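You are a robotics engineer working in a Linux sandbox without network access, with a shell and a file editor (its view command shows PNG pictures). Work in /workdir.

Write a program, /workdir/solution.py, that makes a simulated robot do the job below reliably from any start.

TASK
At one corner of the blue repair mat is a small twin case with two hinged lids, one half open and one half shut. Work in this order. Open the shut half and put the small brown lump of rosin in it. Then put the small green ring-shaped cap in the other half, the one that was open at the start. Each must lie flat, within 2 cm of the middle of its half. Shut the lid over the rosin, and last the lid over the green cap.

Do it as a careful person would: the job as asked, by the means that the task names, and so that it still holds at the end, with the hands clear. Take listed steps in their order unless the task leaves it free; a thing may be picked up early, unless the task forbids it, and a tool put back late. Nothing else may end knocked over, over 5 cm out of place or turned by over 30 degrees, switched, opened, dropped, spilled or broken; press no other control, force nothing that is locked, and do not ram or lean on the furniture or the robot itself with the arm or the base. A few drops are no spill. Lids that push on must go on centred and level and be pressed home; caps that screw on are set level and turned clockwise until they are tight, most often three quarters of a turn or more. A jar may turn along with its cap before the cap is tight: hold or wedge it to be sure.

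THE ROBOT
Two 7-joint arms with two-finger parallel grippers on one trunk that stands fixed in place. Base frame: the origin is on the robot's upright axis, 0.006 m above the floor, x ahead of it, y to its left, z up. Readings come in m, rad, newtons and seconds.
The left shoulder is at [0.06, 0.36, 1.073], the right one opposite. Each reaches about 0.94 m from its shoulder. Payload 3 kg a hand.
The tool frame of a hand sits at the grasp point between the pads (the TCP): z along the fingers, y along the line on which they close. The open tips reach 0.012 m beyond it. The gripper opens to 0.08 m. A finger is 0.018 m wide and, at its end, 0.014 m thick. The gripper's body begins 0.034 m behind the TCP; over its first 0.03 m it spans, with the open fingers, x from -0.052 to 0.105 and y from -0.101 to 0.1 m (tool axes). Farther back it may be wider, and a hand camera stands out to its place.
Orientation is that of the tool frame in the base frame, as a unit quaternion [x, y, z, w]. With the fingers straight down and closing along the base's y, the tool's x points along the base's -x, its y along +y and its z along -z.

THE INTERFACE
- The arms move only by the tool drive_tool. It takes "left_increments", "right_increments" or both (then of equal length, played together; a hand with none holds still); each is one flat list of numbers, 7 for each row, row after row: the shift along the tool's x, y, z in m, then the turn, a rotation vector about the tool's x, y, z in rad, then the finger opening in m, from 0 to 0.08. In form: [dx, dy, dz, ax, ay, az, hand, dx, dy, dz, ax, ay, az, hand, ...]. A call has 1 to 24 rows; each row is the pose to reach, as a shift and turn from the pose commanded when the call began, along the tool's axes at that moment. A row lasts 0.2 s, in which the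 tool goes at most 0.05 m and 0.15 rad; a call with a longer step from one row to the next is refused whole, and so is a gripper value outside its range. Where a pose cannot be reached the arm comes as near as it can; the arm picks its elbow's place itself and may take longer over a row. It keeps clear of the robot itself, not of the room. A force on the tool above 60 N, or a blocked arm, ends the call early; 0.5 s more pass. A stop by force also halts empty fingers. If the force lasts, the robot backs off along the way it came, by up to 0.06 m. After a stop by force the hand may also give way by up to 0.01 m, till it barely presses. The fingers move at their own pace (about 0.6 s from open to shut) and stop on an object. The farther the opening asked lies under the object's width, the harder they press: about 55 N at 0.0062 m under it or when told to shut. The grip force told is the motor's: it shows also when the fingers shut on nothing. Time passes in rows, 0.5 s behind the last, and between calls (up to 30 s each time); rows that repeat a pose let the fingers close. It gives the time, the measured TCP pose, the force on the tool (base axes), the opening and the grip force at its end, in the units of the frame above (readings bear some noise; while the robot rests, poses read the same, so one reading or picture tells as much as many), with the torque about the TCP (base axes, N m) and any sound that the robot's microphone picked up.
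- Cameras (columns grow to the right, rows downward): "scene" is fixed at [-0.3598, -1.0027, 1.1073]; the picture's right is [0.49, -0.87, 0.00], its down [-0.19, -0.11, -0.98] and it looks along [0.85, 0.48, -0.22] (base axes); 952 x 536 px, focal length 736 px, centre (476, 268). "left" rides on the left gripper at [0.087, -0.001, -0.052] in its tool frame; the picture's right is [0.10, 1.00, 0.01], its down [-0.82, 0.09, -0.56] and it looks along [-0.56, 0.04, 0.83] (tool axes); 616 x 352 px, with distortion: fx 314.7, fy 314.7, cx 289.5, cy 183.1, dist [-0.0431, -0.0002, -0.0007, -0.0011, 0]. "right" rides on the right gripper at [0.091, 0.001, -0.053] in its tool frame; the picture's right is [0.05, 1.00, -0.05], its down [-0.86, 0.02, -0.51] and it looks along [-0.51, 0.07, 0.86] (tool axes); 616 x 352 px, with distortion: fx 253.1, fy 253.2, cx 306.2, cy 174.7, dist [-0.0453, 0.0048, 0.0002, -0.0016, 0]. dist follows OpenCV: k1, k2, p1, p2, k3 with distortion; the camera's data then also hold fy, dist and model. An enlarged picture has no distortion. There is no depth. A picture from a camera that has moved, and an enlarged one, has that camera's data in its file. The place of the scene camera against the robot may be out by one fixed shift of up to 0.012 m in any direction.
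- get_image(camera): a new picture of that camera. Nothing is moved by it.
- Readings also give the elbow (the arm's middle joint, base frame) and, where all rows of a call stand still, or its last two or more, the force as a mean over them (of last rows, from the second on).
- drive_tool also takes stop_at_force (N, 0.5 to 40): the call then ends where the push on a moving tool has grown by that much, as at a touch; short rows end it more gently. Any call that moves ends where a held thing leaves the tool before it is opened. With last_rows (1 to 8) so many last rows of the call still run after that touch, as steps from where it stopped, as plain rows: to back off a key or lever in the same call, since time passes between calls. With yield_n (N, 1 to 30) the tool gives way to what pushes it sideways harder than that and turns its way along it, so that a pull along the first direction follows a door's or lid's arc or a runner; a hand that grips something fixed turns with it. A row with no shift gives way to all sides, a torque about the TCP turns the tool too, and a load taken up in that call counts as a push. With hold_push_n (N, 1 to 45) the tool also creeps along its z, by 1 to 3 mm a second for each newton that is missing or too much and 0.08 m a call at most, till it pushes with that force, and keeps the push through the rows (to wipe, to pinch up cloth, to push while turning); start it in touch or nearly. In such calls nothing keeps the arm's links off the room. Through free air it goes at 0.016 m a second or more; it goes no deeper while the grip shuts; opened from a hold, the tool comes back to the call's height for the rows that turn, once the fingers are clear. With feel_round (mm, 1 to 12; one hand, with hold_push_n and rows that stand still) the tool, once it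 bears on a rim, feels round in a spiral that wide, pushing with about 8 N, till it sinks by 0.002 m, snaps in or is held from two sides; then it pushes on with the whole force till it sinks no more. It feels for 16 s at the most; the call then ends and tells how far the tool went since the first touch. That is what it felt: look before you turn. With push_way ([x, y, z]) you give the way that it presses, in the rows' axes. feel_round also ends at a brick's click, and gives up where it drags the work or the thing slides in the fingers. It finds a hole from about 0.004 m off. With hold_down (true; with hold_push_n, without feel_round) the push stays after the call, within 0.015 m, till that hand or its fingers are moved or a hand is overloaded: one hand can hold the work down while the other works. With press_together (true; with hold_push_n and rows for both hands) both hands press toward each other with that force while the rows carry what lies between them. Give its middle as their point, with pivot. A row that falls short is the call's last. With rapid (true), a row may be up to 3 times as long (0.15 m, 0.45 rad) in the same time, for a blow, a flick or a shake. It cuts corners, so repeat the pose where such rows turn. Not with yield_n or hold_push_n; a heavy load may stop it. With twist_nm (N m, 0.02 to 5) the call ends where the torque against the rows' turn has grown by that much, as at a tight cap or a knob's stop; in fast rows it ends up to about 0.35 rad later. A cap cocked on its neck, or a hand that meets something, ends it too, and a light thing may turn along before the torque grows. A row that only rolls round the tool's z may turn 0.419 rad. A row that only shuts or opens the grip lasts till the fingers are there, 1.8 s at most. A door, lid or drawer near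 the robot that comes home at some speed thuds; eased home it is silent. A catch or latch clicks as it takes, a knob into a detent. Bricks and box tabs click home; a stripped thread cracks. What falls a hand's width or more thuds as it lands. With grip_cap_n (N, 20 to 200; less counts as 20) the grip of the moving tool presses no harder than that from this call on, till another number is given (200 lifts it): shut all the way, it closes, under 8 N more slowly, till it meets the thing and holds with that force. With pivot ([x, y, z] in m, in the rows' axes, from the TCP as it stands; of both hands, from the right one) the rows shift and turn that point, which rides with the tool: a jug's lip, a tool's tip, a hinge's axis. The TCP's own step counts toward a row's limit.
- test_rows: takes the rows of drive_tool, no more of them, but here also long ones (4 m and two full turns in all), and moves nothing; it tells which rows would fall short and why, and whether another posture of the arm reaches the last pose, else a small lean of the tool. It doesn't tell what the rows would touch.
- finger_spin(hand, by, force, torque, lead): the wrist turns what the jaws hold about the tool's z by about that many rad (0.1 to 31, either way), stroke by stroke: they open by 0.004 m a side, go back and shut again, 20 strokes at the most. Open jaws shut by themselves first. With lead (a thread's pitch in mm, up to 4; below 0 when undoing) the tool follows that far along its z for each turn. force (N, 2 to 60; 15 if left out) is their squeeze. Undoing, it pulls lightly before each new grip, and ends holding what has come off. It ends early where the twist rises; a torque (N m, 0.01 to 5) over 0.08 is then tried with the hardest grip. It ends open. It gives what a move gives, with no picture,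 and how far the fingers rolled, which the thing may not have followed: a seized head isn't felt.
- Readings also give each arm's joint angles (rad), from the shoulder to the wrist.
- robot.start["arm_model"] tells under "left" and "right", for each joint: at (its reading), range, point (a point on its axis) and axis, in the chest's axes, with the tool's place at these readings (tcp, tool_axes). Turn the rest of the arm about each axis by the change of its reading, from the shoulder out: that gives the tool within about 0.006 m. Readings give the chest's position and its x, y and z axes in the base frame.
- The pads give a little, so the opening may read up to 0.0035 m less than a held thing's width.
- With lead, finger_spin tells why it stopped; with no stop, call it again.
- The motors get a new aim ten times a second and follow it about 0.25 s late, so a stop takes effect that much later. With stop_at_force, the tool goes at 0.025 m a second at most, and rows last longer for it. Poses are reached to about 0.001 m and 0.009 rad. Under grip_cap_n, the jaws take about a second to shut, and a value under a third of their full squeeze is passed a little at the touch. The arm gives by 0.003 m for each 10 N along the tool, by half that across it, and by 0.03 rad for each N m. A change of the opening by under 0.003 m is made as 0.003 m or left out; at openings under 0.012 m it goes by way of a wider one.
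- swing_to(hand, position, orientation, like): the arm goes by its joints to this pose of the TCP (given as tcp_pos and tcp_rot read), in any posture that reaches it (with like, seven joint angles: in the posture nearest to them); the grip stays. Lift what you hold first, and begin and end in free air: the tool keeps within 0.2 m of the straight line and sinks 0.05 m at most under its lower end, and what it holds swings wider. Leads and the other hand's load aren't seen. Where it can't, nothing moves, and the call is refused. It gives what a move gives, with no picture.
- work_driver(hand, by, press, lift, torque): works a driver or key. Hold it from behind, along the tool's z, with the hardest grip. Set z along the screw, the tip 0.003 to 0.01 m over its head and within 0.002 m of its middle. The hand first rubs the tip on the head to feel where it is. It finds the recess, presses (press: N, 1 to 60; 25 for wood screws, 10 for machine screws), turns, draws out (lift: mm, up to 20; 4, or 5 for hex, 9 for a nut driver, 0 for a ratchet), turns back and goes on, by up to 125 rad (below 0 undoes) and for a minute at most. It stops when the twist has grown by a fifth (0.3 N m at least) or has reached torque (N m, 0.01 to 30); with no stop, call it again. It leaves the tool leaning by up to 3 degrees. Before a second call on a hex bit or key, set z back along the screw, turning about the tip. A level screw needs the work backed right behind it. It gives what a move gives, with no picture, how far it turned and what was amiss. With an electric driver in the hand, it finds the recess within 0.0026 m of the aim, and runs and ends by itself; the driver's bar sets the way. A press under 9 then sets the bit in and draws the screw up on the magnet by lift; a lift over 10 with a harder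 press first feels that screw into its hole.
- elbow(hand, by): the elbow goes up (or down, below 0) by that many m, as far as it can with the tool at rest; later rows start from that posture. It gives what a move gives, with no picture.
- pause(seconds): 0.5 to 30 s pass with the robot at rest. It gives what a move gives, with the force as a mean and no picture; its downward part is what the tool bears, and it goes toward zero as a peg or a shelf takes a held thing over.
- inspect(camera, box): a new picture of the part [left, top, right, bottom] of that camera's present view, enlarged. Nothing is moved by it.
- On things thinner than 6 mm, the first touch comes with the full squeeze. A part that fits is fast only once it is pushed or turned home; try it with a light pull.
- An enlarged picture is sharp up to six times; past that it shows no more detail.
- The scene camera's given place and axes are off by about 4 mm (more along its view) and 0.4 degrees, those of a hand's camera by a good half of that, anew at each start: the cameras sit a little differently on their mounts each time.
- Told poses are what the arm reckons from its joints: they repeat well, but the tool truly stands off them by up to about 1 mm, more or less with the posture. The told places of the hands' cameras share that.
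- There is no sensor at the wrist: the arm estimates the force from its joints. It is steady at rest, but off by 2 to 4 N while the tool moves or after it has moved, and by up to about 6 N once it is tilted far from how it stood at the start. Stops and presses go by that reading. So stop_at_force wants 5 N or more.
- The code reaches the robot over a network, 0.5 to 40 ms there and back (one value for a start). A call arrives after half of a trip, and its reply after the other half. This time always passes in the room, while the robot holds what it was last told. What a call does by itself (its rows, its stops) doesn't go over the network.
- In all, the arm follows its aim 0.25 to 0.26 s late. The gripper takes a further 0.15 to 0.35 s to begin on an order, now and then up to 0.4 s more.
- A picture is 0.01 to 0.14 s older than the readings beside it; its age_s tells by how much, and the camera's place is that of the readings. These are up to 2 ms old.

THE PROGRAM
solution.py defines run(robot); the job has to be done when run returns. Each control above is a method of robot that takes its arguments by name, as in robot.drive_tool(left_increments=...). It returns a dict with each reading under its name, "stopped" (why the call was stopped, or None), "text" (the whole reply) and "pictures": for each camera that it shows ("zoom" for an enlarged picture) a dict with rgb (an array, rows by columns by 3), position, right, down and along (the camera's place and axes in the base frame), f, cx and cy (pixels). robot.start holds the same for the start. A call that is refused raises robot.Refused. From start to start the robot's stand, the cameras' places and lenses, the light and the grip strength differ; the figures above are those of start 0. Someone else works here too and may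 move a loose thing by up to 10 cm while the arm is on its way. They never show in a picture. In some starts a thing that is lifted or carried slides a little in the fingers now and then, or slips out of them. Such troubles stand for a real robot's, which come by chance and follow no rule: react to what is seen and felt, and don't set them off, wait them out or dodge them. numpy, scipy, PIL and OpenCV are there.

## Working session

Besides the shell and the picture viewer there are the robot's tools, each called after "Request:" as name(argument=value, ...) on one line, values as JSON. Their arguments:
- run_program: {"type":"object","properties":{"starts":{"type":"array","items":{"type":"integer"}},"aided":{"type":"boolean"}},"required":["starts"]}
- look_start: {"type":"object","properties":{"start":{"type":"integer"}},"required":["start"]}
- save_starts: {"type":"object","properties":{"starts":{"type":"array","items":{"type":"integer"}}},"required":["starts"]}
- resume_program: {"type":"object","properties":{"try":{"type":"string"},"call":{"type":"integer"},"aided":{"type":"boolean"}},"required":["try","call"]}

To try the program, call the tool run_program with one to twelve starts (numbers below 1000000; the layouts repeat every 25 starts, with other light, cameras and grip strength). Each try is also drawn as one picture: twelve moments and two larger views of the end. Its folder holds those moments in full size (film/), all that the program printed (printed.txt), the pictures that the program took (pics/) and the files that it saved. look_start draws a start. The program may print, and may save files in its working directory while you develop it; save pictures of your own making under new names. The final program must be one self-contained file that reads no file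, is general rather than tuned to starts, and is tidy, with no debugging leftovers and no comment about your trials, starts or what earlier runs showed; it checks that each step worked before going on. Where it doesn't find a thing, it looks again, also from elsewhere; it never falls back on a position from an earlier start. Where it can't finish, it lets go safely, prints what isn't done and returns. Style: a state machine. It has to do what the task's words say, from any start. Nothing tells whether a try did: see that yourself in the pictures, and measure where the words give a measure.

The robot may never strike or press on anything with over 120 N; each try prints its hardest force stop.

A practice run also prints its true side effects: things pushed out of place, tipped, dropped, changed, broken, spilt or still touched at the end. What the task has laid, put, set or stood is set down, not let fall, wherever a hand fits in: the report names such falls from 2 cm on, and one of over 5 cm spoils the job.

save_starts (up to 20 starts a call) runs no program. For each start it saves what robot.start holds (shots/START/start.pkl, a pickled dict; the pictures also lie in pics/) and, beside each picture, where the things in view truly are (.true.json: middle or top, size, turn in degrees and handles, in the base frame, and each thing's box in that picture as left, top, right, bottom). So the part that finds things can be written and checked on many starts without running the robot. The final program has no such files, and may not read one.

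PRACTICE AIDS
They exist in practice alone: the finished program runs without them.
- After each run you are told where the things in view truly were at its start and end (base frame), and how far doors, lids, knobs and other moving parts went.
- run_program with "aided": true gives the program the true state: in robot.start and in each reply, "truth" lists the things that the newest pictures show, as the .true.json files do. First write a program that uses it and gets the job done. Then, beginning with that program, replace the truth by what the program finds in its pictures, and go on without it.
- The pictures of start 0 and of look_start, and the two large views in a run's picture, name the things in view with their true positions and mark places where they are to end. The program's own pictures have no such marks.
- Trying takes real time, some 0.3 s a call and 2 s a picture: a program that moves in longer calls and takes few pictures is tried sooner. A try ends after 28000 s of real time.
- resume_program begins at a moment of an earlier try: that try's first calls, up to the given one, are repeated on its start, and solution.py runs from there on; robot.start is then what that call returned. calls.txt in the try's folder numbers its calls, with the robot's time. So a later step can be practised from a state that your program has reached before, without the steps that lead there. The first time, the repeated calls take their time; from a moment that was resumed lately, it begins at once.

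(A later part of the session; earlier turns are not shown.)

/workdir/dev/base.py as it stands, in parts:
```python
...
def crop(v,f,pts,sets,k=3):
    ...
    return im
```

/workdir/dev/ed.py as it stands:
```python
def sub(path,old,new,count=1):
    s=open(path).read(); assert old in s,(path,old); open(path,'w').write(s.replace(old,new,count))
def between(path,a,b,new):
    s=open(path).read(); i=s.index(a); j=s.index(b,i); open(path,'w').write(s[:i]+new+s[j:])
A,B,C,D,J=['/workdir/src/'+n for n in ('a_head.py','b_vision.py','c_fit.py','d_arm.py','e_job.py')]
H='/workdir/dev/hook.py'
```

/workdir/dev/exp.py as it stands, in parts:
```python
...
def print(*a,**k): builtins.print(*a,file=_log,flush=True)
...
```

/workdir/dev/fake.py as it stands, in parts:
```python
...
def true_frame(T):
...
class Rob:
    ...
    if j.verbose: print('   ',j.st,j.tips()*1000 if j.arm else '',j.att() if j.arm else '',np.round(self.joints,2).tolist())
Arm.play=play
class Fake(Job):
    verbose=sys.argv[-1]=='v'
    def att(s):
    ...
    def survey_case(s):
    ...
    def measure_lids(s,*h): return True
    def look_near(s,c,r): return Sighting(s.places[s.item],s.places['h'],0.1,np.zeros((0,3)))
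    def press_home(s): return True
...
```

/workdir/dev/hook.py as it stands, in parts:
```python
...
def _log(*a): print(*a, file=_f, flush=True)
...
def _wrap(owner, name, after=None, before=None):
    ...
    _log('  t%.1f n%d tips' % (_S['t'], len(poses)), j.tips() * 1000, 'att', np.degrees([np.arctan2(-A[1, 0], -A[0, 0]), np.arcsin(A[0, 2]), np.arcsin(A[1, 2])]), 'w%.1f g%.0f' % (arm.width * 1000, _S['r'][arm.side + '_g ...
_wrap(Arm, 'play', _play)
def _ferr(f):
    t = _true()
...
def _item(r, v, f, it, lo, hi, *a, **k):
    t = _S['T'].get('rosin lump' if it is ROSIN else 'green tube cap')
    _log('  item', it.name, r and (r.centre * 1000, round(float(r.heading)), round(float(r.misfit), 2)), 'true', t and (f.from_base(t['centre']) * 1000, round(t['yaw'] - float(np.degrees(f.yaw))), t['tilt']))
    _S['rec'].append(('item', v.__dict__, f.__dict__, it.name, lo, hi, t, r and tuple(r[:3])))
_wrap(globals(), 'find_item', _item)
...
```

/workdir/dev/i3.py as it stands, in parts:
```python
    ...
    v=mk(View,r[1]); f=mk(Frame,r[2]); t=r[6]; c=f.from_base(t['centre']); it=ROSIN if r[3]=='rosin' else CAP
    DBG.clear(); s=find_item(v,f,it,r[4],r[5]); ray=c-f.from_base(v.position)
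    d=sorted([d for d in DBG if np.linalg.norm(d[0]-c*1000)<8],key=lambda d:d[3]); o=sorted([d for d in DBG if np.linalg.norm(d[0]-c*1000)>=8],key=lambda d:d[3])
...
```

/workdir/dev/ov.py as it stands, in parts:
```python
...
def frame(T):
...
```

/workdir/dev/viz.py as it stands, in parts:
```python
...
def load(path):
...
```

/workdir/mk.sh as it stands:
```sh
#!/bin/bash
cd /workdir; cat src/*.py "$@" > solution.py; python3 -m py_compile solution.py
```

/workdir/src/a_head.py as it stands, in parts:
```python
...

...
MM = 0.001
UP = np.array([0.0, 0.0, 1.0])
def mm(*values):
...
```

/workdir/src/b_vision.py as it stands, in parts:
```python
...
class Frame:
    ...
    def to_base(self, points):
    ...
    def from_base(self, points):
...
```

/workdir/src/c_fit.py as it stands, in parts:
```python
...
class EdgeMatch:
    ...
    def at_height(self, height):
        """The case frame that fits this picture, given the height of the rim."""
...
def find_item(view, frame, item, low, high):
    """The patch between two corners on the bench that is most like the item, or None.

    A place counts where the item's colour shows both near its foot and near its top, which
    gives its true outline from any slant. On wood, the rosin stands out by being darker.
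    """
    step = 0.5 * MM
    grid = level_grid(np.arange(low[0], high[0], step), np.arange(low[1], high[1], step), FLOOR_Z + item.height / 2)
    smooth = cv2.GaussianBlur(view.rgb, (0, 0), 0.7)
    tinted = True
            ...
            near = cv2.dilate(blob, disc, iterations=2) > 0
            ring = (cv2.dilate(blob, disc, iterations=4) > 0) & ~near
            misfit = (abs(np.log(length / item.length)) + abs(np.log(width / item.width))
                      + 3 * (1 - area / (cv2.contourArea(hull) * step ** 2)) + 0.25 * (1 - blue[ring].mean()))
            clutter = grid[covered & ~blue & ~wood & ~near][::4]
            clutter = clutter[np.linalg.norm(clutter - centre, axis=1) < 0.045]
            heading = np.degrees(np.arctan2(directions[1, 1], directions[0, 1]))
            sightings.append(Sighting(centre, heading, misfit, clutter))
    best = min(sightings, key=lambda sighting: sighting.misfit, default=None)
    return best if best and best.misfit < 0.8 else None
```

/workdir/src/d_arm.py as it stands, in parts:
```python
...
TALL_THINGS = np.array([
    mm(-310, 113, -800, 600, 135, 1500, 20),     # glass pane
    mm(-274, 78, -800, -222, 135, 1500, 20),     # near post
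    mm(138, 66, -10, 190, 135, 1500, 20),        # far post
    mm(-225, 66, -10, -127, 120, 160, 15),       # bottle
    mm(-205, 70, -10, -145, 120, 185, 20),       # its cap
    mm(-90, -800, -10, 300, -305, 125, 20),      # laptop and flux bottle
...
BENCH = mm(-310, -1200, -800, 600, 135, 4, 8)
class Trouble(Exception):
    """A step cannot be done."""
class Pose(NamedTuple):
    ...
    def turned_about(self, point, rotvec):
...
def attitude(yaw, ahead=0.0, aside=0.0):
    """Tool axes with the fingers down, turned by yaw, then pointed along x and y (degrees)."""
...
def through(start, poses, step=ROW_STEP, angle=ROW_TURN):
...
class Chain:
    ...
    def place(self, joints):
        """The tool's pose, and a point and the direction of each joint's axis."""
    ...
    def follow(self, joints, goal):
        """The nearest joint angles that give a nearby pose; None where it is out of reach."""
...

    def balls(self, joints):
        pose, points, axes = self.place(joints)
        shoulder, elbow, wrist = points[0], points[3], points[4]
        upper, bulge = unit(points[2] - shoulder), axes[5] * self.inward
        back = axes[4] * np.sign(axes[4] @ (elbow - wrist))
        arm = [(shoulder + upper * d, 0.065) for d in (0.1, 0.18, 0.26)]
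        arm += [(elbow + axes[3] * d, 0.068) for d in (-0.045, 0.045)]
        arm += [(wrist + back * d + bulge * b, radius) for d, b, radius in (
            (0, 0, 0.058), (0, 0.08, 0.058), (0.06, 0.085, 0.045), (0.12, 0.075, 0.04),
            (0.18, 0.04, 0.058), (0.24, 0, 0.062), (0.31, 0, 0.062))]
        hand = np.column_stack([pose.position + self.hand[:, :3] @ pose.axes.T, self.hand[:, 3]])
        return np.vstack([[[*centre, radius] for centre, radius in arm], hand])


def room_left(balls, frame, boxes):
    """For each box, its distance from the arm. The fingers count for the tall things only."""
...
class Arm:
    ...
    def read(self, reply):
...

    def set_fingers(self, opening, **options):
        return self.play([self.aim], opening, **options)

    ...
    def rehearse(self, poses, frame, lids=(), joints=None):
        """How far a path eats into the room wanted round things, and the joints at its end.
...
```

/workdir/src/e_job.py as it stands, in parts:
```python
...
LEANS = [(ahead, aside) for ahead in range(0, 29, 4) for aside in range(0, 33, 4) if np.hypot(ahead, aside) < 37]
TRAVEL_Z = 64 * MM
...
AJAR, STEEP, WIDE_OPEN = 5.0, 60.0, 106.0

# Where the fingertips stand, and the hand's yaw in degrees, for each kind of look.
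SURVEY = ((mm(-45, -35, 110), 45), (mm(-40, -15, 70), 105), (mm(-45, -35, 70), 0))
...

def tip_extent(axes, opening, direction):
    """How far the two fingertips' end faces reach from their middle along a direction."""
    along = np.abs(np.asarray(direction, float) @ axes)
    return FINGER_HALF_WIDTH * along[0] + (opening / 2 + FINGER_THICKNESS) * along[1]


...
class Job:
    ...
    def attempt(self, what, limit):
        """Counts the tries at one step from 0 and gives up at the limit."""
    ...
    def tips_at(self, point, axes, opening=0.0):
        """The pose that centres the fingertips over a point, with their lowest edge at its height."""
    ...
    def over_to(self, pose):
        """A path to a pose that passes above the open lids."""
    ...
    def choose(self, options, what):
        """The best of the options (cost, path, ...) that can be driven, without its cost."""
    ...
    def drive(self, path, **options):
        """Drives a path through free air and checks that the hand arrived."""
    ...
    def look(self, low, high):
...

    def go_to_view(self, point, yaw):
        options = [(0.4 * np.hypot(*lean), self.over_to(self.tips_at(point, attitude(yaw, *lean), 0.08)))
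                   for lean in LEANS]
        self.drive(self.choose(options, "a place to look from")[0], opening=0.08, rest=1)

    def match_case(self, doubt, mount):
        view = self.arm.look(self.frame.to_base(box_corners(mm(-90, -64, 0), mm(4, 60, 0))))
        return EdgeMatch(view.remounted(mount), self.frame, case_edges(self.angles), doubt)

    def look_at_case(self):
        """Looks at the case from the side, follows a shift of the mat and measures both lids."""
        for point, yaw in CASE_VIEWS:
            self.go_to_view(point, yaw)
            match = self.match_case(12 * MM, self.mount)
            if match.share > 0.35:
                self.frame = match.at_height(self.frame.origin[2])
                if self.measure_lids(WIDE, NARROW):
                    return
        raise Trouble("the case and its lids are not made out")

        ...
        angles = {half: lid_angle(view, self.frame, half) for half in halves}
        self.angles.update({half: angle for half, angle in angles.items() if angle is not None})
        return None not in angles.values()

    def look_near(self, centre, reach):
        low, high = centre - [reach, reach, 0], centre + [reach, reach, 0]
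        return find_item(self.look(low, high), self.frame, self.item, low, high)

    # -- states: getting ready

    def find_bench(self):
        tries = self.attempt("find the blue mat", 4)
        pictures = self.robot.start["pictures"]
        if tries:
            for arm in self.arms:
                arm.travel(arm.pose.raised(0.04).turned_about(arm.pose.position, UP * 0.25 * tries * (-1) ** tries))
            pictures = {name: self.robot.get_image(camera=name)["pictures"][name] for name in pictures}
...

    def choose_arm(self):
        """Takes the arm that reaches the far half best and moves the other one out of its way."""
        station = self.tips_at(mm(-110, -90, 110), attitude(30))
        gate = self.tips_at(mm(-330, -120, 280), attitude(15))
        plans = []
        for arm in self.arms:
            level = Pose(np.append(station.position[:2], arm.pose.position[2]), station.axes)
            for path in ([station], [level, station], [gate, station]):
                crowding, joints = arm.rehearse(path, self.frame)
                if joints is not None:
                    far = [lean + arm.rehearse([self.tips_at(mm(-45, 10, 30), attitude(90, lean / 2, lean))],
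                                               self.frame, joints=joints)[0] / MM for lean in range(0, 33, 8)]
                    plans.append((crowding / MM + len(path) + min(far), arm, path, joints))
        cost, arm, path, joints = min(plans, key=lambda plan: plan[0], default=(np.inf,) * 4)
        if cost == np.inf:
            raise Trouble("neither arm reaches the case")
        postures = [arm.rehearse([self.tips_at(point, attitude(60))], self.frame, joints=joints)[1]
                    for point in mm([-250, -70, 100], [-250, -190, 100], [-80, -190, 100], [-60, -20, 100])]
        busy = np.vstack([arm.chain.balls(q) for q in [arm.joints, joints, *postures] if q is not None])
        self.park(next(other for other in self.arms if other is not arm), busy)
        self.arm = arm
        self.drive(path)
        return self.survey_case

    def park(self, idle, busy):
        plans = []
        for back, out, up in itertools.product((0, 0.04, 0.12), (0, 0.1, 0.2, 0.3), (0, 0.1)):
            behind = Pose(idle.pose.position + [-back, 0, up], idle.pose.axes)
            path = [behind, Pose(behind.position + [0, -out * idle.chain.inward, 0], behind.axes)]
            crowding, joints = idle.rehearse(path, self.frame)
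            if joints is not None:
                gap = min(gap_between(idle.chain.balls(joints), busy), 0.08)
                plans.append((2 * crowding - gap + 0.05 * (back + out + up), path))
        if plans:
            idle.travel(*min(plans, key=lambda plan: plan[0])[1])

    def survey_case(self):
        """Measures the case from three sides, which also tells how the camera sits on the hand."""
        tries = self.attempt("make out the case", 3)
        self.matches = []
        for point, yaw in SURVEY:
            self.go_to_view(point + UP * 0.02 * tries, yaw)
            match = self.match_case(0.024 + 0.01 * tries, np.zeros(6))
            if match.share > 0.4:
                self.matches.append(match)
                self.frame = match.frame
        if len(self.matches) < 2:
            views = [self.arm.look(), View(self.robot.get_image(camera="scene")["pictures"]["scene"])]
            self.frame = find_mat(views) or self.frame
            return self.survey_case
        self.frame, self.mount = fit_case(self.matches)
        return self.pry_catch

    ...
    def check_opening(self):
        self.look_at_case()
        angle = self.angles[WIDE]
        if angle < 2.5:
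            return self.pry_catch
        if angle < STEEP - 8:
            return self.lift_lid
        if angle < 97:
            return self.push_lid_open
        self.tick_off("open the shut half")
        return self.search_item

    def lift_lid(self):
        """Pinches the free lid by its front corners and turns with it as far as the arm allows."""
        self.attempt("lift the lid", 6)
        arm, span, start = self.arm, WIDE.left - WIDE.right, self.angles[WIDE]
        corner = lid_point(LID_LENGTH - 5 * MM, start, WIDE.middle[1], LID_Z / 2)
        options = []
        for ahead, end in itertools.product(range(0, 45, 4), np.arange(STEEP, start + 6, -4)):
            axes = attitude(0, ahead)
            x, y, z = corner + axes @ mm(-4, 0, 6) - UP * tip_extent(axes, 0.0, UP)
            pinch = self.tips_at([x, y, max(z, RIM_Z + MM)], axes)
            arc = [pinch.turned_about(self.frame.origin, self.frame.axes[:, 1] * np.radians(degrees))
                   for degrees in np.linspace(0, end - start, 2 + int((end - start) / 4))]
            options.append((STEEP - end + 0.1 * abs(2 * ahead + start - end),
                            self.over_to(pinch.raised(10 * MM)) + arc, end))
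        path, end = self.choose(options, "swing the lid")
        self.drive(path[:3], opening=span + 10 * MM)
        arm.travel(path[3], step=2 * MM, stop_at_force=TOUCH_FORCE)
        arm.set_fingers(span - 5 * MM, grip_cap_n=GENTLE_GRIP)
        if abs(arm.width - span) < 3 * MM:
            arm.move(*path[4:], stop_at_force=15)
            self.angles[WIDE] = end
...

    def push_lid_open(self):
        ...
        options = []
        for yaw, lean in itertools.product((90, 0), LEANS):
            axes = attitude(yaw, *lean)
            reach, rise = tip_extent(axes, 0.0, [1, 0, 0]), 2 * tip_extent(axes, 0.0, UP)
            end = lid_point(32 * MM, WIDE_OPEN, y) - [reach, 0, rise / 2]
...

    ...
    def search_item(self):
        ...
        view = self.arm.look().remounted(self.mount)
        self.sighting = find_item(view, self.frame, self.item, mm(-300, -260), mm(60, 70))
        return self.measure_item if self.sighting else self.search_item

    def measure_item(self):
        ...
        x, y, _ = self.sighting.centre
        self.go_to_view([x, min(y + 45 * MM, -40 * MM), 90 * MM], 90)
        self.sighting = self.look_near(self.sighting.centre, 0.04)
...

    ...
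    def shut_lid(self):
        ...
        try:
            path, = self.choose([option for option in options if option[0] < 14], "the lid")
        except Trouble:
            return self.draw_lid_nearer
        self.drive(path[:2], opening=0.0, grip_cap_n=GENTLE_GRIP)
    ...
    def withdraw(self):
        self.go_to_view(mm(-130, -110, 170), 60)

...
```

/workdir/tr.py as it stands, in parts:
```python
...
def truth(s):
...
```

```bash
cd /workdir && export OMP_NUM_THREADS=1 OPENBLAS_NUM_THREADS=1; cat > dev/k3.py <<'E'
import sys; sys.argv=['x']
exec(open('dev/fake.py').read().split("if __name__")[0])
for s in (4,8):
    r=Rob(); r.start=pickle.load(open(f'shots/{s}/start.pkl','rb')); f=true_frame(truth(s)); j=Fake(r); j.frame=f; j.notes=[]; j.room=(1,0,''); j.gap=1; j.st=''
    for a in j.arms: a.job=j
    j.choose_arm(); j.survey_case()
    for ah in (0,12,24):
        q=j.arm.joints
        for p in through(j.arm.pose,[j.tips_at(mm(-40,-27,2),attitude(0,ah))]): q=j.arm.chain.follow(q,p)
        b=j.arm.chain.balls(q); print(s,ah,q.round(2).tolist(),room_left(b,f,np.vstack([TALL_THINGS,BENCH]))*1000)
        if ah==0: print(np.c_[f.from_base(b[:12,:3]),b[:12,3]].T*1000)
E
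python3 dev/k3.py | tr -s ' '; python3 - <<'E'
from PIL import Image
import glob
f=sorted(glob.glob('/workdir/runs/012_start4/film/*')); print(len(f))
im=Image.open('/workdir/runs/012_start4/film.png'); im.crop((0,400,1280,1000)).save('/workdir/m1.png')
E
```

```text
4 0 [-0.18, 0.84, 0.31, 1.55, -0.32, 0.8, 0.21] [ 22.1 -5.9 113.3 38.8 30.9 171. 247.4 44. ]
[[-668.8 -610.8 -552.7 -454.4 -456.2 -126.2 -142.5 -185.8 -226.1 -261.2 -295.4 -344.7]
 [ 8.6 22.2 35.8 -11. 76.7 -9.1 -87.4 -83.5 -64.9 -21.9 26.1 36.4]
 [ 345.8 399.1 452.4 441.3 421. 221.1 221.1 262.7 304.4 346. 387.6 436.2]
 [ 65. 65. 65. 68. 68. 58. 58. 45. 40. 58. 62. 62. ]]
4 12 [-0.19, 0.77, 0.27, 1.75, -0.4, 0.47, 0.28] [ 23.2 2.4 141.7 21.5 16. 171. 256.7 31.8]
4 24 [-0.12, 0.73, 0.15, 1.88, -0.53, 0.14, 0.43] [ 28.9 13. 170.1 -0.3 2.2 171. 263.2 9.2]
8 0 [-0.21, 1.07, 0.27, 1.08, -0.28, 1.02, 0.05] [ 36. 46.4 113.3 50. 43.2 169.5 247.4 44. ]
[[-723.3 -655. -586.6 -492.2 -501.4 -127.9 -131.5 -182.7 -233.2 -282.6 -331.7 -391.2]
 [ -61.3 -44.8 -28.2 -72.8 14.2 -23. -102.9 -105.6 -93.3 -56.1 -13.8 -11.1]
 [ 322.6 360.8 398.9 366.3 345.1 221.1 221.1 252.6 284.2 315.8 347.4 384.2]
 [ 65. 65. 65. 68. 68. 58. 58. 45. 40. 58. 62. 62. ]]
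8 12 [-0.26, 0.95, 0.27, 1.39, -0.32, 0.64, 0.09] [ 36. 51.5 141.7 35.9 32.3 171. 256.7 29.7]
8 24 [-0.27, 0.89, 0.23, 1.57, -0.37, 0.29, 0.15] [ 36. 34.6 170.1 18.1 25.7 171. 263.2 8.8]
12
```

View /workdir/m1.png

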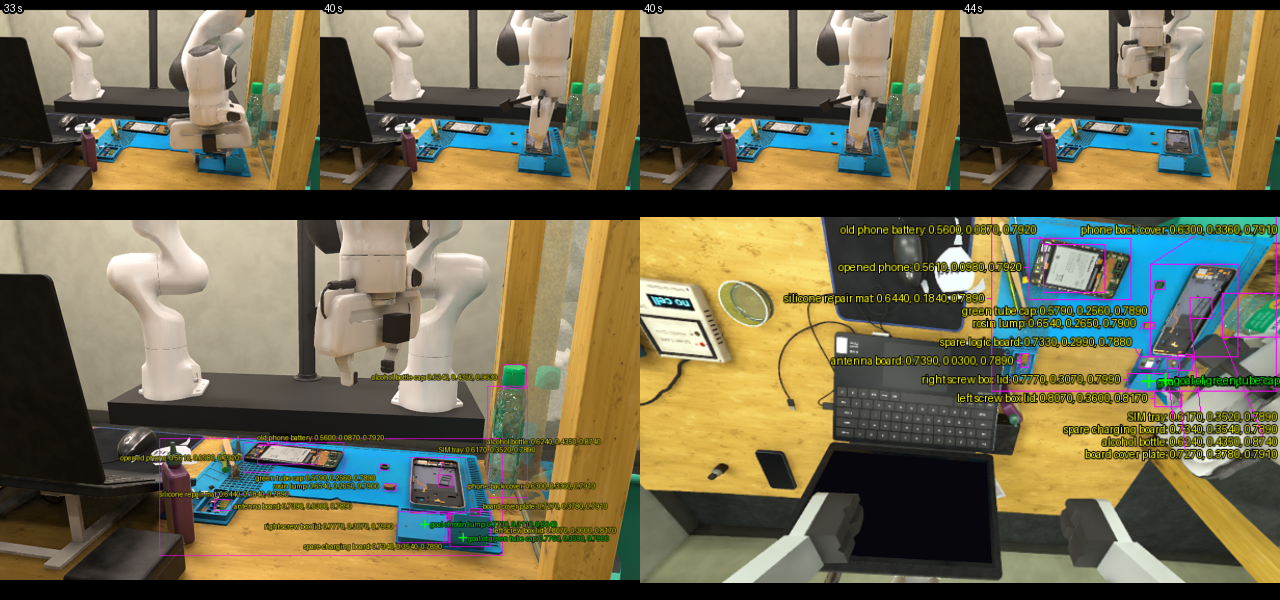

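```bash
cd /workdir && export OMP_NUM_THREADS=1 OPENBLAS_NUM_THREADS=1; python3 - <<'E'
exec(open('dev/ed.py').read())
sub(D,'''    def balls(self, joints):''','''    def swivelled(self, joints):
        """Postures that hold the tool where it is, with the elbow swung to either side."""
        pose, postures = self.place(joints)[0], [joints]
        for nudge in (-0.12, 0.12):
            posture = joints
            for _ in range(5):
                posture = self.follow(posture + nudge * np.array([-0.7, 0, 1, 0, -0.7, 0, 0]), pose)
                if posture is None:
                    break
                postures.append(posture)
        return postures

    def balls(self, joints):''')
sub(D,'''    def set_fingers(''','''    def take_posture(self, joints):
        """Swings the elbow round to the given joint angles, if the robot allows it."""
        if np.abs(joints - self.joints).max() > 0.1:
            try:
                self.read(self.robot.swing_to(hand=self.side, position=self.pose.position.tolist(), like=joints.tolist(),
                                              orientation=Rotation.from_matrix(self.pose.axes).as_quat().tolist()))
            except self.robot.Refused:
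                return
            self.aim = self.pose

    def set_fingers(''')
between(J,'    def choose_arm','    def park','''    def awkwardness(self, arm, joints):
        """How much the hand has to lean, and the arm to crowd things, to work from a posture."""
        def cost(point, axes):
            return arm.rehearse([self.tips_at(point, axes)], self.frame, joints=joints)[0] / MM

        return (min(lean + cost(mm(-45, 10, 30), attitude(90, lean / 2, lean)) for lean in range(0, 33, 8))
                + min(lean + cost(mm(-42, -27, 10), attitude(0, lean)) for lean in range(0, 25, 6)))

    def choose_arm(self):
        """Takes the arm and posture that suit the case best and moves the other arm away."""
        station = self.tips_at(mm(-110, -90, 110), attitude(30))
        gate = self.tips_at(mm(-330, -120, 280), attitude(15))
        plans = []
        for arm in self.arms:
            level = Pose(np.append(station.position[:2], arm.pose.position[2]), station.axes)
            routes = [(*arm.rehearse(path, self.frame), path) for path in ([station], [level, station], [gate, station])]
            crowding, arrival, path = min(routes, key=lambda route: route[0] / MM + len(route[2]))
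            if arrival is not None:
                plans += [(crowding / MM + self.awkwardness(arm, joints) + 6 * np.linalg.norm(joints - arrival),
                           arm, path, joints) for joints in arm.chain.swivelled(arrival)]
        cost, arm, path, joints = min(plans, key=lambda plan: plan[0], default=(np.inf,) * 4)
        if cost == np.inf:
            raise Trouble("neither arm reaches the case")
        postures = [arm.rehearse([self.tips_at(point, attitude(60))], self.frame, joints=joints)[1]
                    for point in mm([-250, -70, 100], [-250, -190, 100], [-80, -190, 100], [-60, -20, 100])]
        busy = np.vstack([arm.chain.balls(q) for q in [arm.joints, joints, *postures] if q is not None])
        self.park(next(other for other in self.arms if other is not arm), busy)
        self.arm = arm
        self.drive(path)
        arm.take_posture(joints)
        return self.survey_case

''')
between(J,'# Where the fingertips stand','\n\ndef tip_extent','''# Where the hand's camera stands, and the hand's yaw in degrees, for each kind of look.
SURVEY = ((mm(-110, -100, 175), 45), (mm(-20, -100, 135), 105), (mm(-135, -35, 135), 0))
CASE_VIEWS = ((mm(-20, -105, 140), 100), (mm(-110, -90, 150), 50), (mm(-60, -120, 135), 80))
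SEARCH_VIEWS = ((mm(-170, -160, 190), 90), (mm(-70, -150, 175), 90), (mm(-170, -280, 220), 90),
                (mm(-260, -110, 200), 20))
''')
between(J,'    def go_to_view','    def match_case','''    def go_to_view(self, camera, yaw):
        """Brings the hand's camera to a place, with the open fingers at the edge of its picture."""
        options = []
        for turned, (ahead, aside) in itertools.product((0, 15, 30, -15), LEANS):
            axes = self.frame.axes @ attitude(yaw + turned, ahead, aside)
            pose = self.at_height(Pose(self.frame.to_base(camera) - axes @ self.arm.eye.position, axes), TRAVEL_Z)
            options.append((0.3 * ahead + 0.8 * aside + 0.1 * abs(turned), self.over_to(pose)))
        self.drive(self.choose(options, "a place to look from")[0], opening=0.08, rest=1)

''')
sub(J,'''        for point, yaw in CASE_VIEWS:
            self.go_to_view(point, yaw)''','''        for view in CASE_VIEWS:
            self.go_to_view(*view)''')
sub(J,'''        for point, yaw in SURVEY:
            self.go_to_view(point + UP''','''        for camera, yaw in SURVEY:
            self.go_to_view(camera + UP''')
sub(J,'self.go_to_view([x, min(y + 45 * MM, -40 * MM), 90 * MM], 90)','self.go_to_view([x, min(y - 50 * MM, -110 * MM), 155 * MM], 90)')
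sub(J,'self.go_to_view(mm(-130, -110, 170), 60)','self.go_to_view(mm(-175, -190, 235), 60)')
between(J,'    def look_near','    # -- states: getting','''    def look_near(self, centre, reach):
        """Looks closely at a small part of the bench. Returns the item's sighting, or None."""
        low, high = centre - [reach, reach, 0], centre + [reach, reach, 0]
        return next((seen for seen in find_item(self.look(low, high), self.frame, self.item, low, high)
                     if seen.misfit < 0.75), None)

''')
sub(J,'''        self.sighting = find_item(view, self.frame, self.item, mm(-300, -260), mm(60, 70))
''','''        guesses = find_item(view, self.frame, self.item, mm(-330, -260), mm(60, 70))[:4]
        closer = [self.look_near(guess.centre, 0.022) for guess in guesses if guess.misfit < guesses[0].misfit + 0.5]
        self.sighting = min(filter(None, closer), key=lambda seen: seen.misfit, default=None)
''')
sub(C,'''    best = min(sightings, key=lambda sighting: sighting.misfit, default=None)
    return best if best and best.misfit < 0.8 else None
''','''    distinct = []
    for seen in sorted(sightings, key=lambda seen: seen.misfit):
        if seen.misfit < 1.3 and all(np.linalg.norm(seen.centre - other.centre) > 8 * MM for other in distinct):
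            distinct.append(seen)
    return distinct
''')
sub(C,'The patch between two corners on the bench that is most like the item, or None.','The patches between two corners on the bench that are like the item, the likeliest first.')
sub(J,'if angle < STEEP - 8:','if angle < STEEP - 13:')
sub(J,'self.attempt("lift the lid", 6)','self.attempt("lift the lid", 10)')
sub(J,'''        for yaw, lean in itertools.product((90, 0), LEANS):
            axes = attitude(yaw, *lean)
            reach, rise''','''        for yaw, lean in itertools.product((90, 0), [lean for lean in LEANS if start + lean[0] >= STEEP]):
            axes = attitude(yaw, *lean)
            reach, rise''')
sub(J,'''        try:
            path, = self.choose([option for option in options if option[0] < 14], "the lid")
''','''        if self.angles[half] > STEEP + 20:
            options = [option for option in options if option[0] < 14]
        try:
            path, = self.choose(options, "the lid")
''')
sub(H,"""r and (r.centre * 1000, round(float(r.heading)), round(float(r.misfit), 2))""","""[(x.centre[:2] * 1000, round(float(x.heading)), round(float(x.misfit), 2)) for x in r[:3]]""")
sub(H,"r and tuple(r[:3])","r and tuple(r[0][:3])")
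sub(H,"_wrap(Arm, 'play', _play)","""_wrap(Arm, 'play', _play)
_wrap(Arm, 'take_posture', lambda r, a, q: _log('  posture got', a.joints.round(2).tolist()), lambda a, q: _log('  posture', a.joints.round(2).tolist(), q.round(2).tolist()))""")
sub('dev/fake.py',"Arm.play=play","Arm.play=play\ndef tp(a,q): a.job.notes.append('sw%.2f'%(q-a.joints)[2]); a.joints=q\nArm.take_posture=tp")
sub('dev/i3.py',"s=find_item(v,f,it,r[4],r[5]);","s=(find_item(v,f,it,r[4],r[5]) or [None])[0];")
E
time python3 dev/fake.py "[0,1,4,6,8,10,12,13]" "[0]" | sed 's/pick\[90,0,0\]//g';  time python3 dev/fake.py "range(15)" "[1,2,3,4]" q
```

```text
0/0 r (500 -778 -83°) room 14/3/lift_ gap 151 lifts 1 cpu 1  sw-0.00 pry_[0,0,3]  carr[0,0,0][-26 -27]  carr[105,4,8][-26  26] shut[90,0,0][-31 -27] shut[90,0,8][-31  26]
1/0 r (660 124 6°) room -22/0/choos gap 91 lifts 2 cpu 1  sw0.00 pry_[0,0,4]  carr[0,0,0][-26 -27]  carr[90,4,8][-26  26] shut[90,0,0][-31 -27] shut[90,0,8][-31  26]
4/0 l (801 333 -3°) room 8/1/lift_ gap 138 lifts 1 cpu 1  sw-0.22 pry_[0,0,4]  carr[0,0,8][-26 -27]  carr[90,4,12][-26  26] shut[90,0,0][-31 -27] shut[90,0,4][-31  26]
6/0 r (908 -168 -38°) room 3/3/lift_ gap 86 lifts 5 cpu 2  sw-0.00 pry_[0,8,3]  carr[0,12,4][-26 -27]  carr[93,12,24][-26  26] shut[92,12,20][-31 -27] shut[95,23,23][-31  16]
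8/0 l (870 423 -1°) room 7/3/shut_ gap 109 lifts 2 cpu 1  sw-0.01 pry_[0,0,3]  carr[0,0,0][-26 -27]  carr[90,4,8][-26  26] shut[90,16,0][-32 -27] shut[92,16,16][-31  26]
10/0 r (730 147 -4°) room -24/0/choos gap 107 lifts 2 cpu 1  sw0.00 pry_[0,0,4]  carr[0,4,0][-26 -27]  carr[91,4,16][-26  26] shut[91,12,12][-31 -27] shut[93,16,20][-31  26]
12/0 r (894 -296 -42°) room 5/3/lift_ gap 87 lifts 2 cpu 1  sw-0.00 pry_[0,0,4]  carr[0,4,0][-26 -27]  carr[91,4,16][-26  26] shut[91,8,12][-31 -27] shut[92,16,16][-31  26]
13/0 r (710 129 2°) room -32/0/choos gap 82 lifts 2 cpu 1  sw0.00 pry_[0,0,3]  carr[0,0,0][-26 -27]  carr[105,4,8][-26  26] shut[90,4,8][-31 -27] shut[92,12,16][-31  26]
8 done
6/1 r (927 -186 -39°) room 18/3/check gap 173 lifts 1 cpu 1  FAIL lift_lid: no clear way to swing the lid
6/2 r (922 -172 -40°) room 18/3/check gap 174 lifts 1 cpu 1  FAIL lift_lid: no clear way to swing the lid
60 done
real	0m19.091s
user	0m36.394s
sys	0m0.489s

real	1m42.943s
user	3m21.381s
sys	0m1.554s
```

```bash
cd /workdir && export OMP_NUM_THREADS=1 OPENBLAS_NUM_THREADS=1; python3 - <<'E'
import sys; sys.argv=['x']
exec(open('dev/fake.py').read().split("if __name__")[0])
P=[];S=[]
for s in range(15):
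    T=truth(s); f=true_frame(T)
    if 'alcohol bottle' in T: P.append(f.from_base(T['alcohol bottle']['centre'])*1000); S.append(T['alcohol bottle']['size'])
print(np.array(P)[:,:2].T.round(),np.max(S,0)*1000)
E
```

```text
[[-166. -175. -174. -180. -177. -183. -177. -182.]
 [  93.   93.   92.   92.   91.   93.   92.   94.]] [ 73.  42. 180.]
```

```bash
cd /workdir && export OMP_NUM_THREADS=1 OPENBLAS_NUM_THREADS=1; python3 - <<'E'
exec(open('dev/ed.py').read())
sub(D,'''    mm(-225, 66, -10, -127, 120, 160, 15),       # bottle
''','''    mm(-222, 78, -10, -129, 120, 160, 15),       # bottle
    mm(-215, 70, -10, -136, 120, 160, 15),       # its belly
''')
sub(J,'''        for ahead, end in itertools.product(range(0, 45, 4), np.arange(STEEP, start + 6, -4)):''',
'''        for ahead, end, slip in itertools.product(range(0, 45, 3), np.arange(STEEP, start + 5, -3), (0.0, 0.8)):''')
sub(J,'''            arc = [pinch.turned_about(self.frame.origin, self.frame.axes[:, 1] * np.radians(degrees))
                   for degrees in np.linspace(0, end - start, 2 + int((end - start) / 4))]
            options.append((STEEP - end + 0.1 * abs(2 * ahead + start - end),''','''            swings = np.radians(np.linspace(0, end - start, 2 + int((end - start) / 4)))[:, None] * self.frame.axes[:, 1]
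            arc = [pinch.turned_about(self.frame.to_base(corner), -slip * swing).turned_about(self.frame.origin, swing)
                   for swing in swings]
            options.append((STEEP - end + 0.1 * abs(2 * ahead + start - end) + 100 * slip,''')
E
time python3 dev/fake.py "[6]" "[0,1,2]" | sed 's/pick\[90,0,0\]//g'; ./mk.sh dev/hook.py
cat > dev/sm.py <<'E'
import sys,re,pickle,numpy as np
np.set_printoptions(precision=0,suppress=True)
for p in sys.argv[1:]:
    L=open(p+'/out.txt').read().split('\n'); out=[]; st=None; M=[]; F=[]
    for l in L:
        if l.startswith('STATE'):
            st=l.split()[1]
            if st=='pry_catch': M.append(0)
            if st=='press_home': F.append([0,''])
            if st not in('find_bench','choose_arm','check_opening','press_home','check_item'): out.append(st.split('_')[0][:6])
        m=re.search(r'g(\d+) F \[(.*?)\] M \[(.*?)\]',l)
        if m and st=='pry_catch' and int(m[1])>20: M[-1]=max(M[-1],-float(m[3].split()[0])); g=m[1]
        if m and st=='press_home':
            F[-1][0]=max(F[-1][0],round(float(m[2].split()[2])))
            if 'click' in l: F[-1][1]='c'
        m=re.match(r'  lid (\w+) half (\S+) true (\S+)',l)
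        if m and m[3]!='None' and (m[2]=='None' or abs(float(m[2])-float(m[3]))>6 or float(m[3])<15): out.append('<%s %s/%s>'%(m[1][0],m[2],m[3]))
        if 'heard' in l and 'click' not in l: out.append(l[l.index('heard'):])
        if 'Traceback' in l: out.append('CRASH')
    R=[r for r in pickle.load(open(p+'/rec.pkl','rb')) if r[0]=='match' and 'right screw box lid' in r[5]]
    sh=(np.array(R[-1][5]['right screw box lid']['pivot'])-R[0][5]['right screw box lid']['pivot'])@R[0][2]['axes']*1000 if R else ''
    print(p[5:],' '.join(out),'| M',M,'g',M and g,'press',*['%d%s'%tuple(f) for f in F],'mat',sh[:2])
E
```

```text
6/0 r (908 -168 -38°) room 11/4/lift_ gap 87 lifts 4 cpu 2  sw-0.00 pry_[0,8,3]  carr[0,12,4][-26 -27]  carr[77,16,20][-26  26] shut[92,12,20][-31 -27] shut[95,23,23][-31  16]
6/1 r (927 -186 -39°) room 9/4/lift_ gap 99 lifts 5 cpu 4  sw-0.00 pry_[-1,16,3]  carr[-1,20,4][-26 -27]  carr[78,20,20][-30  20] shut[93,16,20][-31 -27] FAIL draw_lid_nearer: no clear way to the back of the lid
6/2 r (922 -172 -40°) room 9/4/lift_ gap 119 lifts 5 cpu 4  sw-0.00 pry_[0,14,3] pick[113,0,0] carr[-1,20,4][-26 -27]  carr[78,20,20][-30  20] shut[92,12,20][-31 -27] FAIL draw_lid_nearer: could not reach the lid of the narrow half
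3 done
real	0m28.855s
user	0m44.743s
sys	0m0.228s
```

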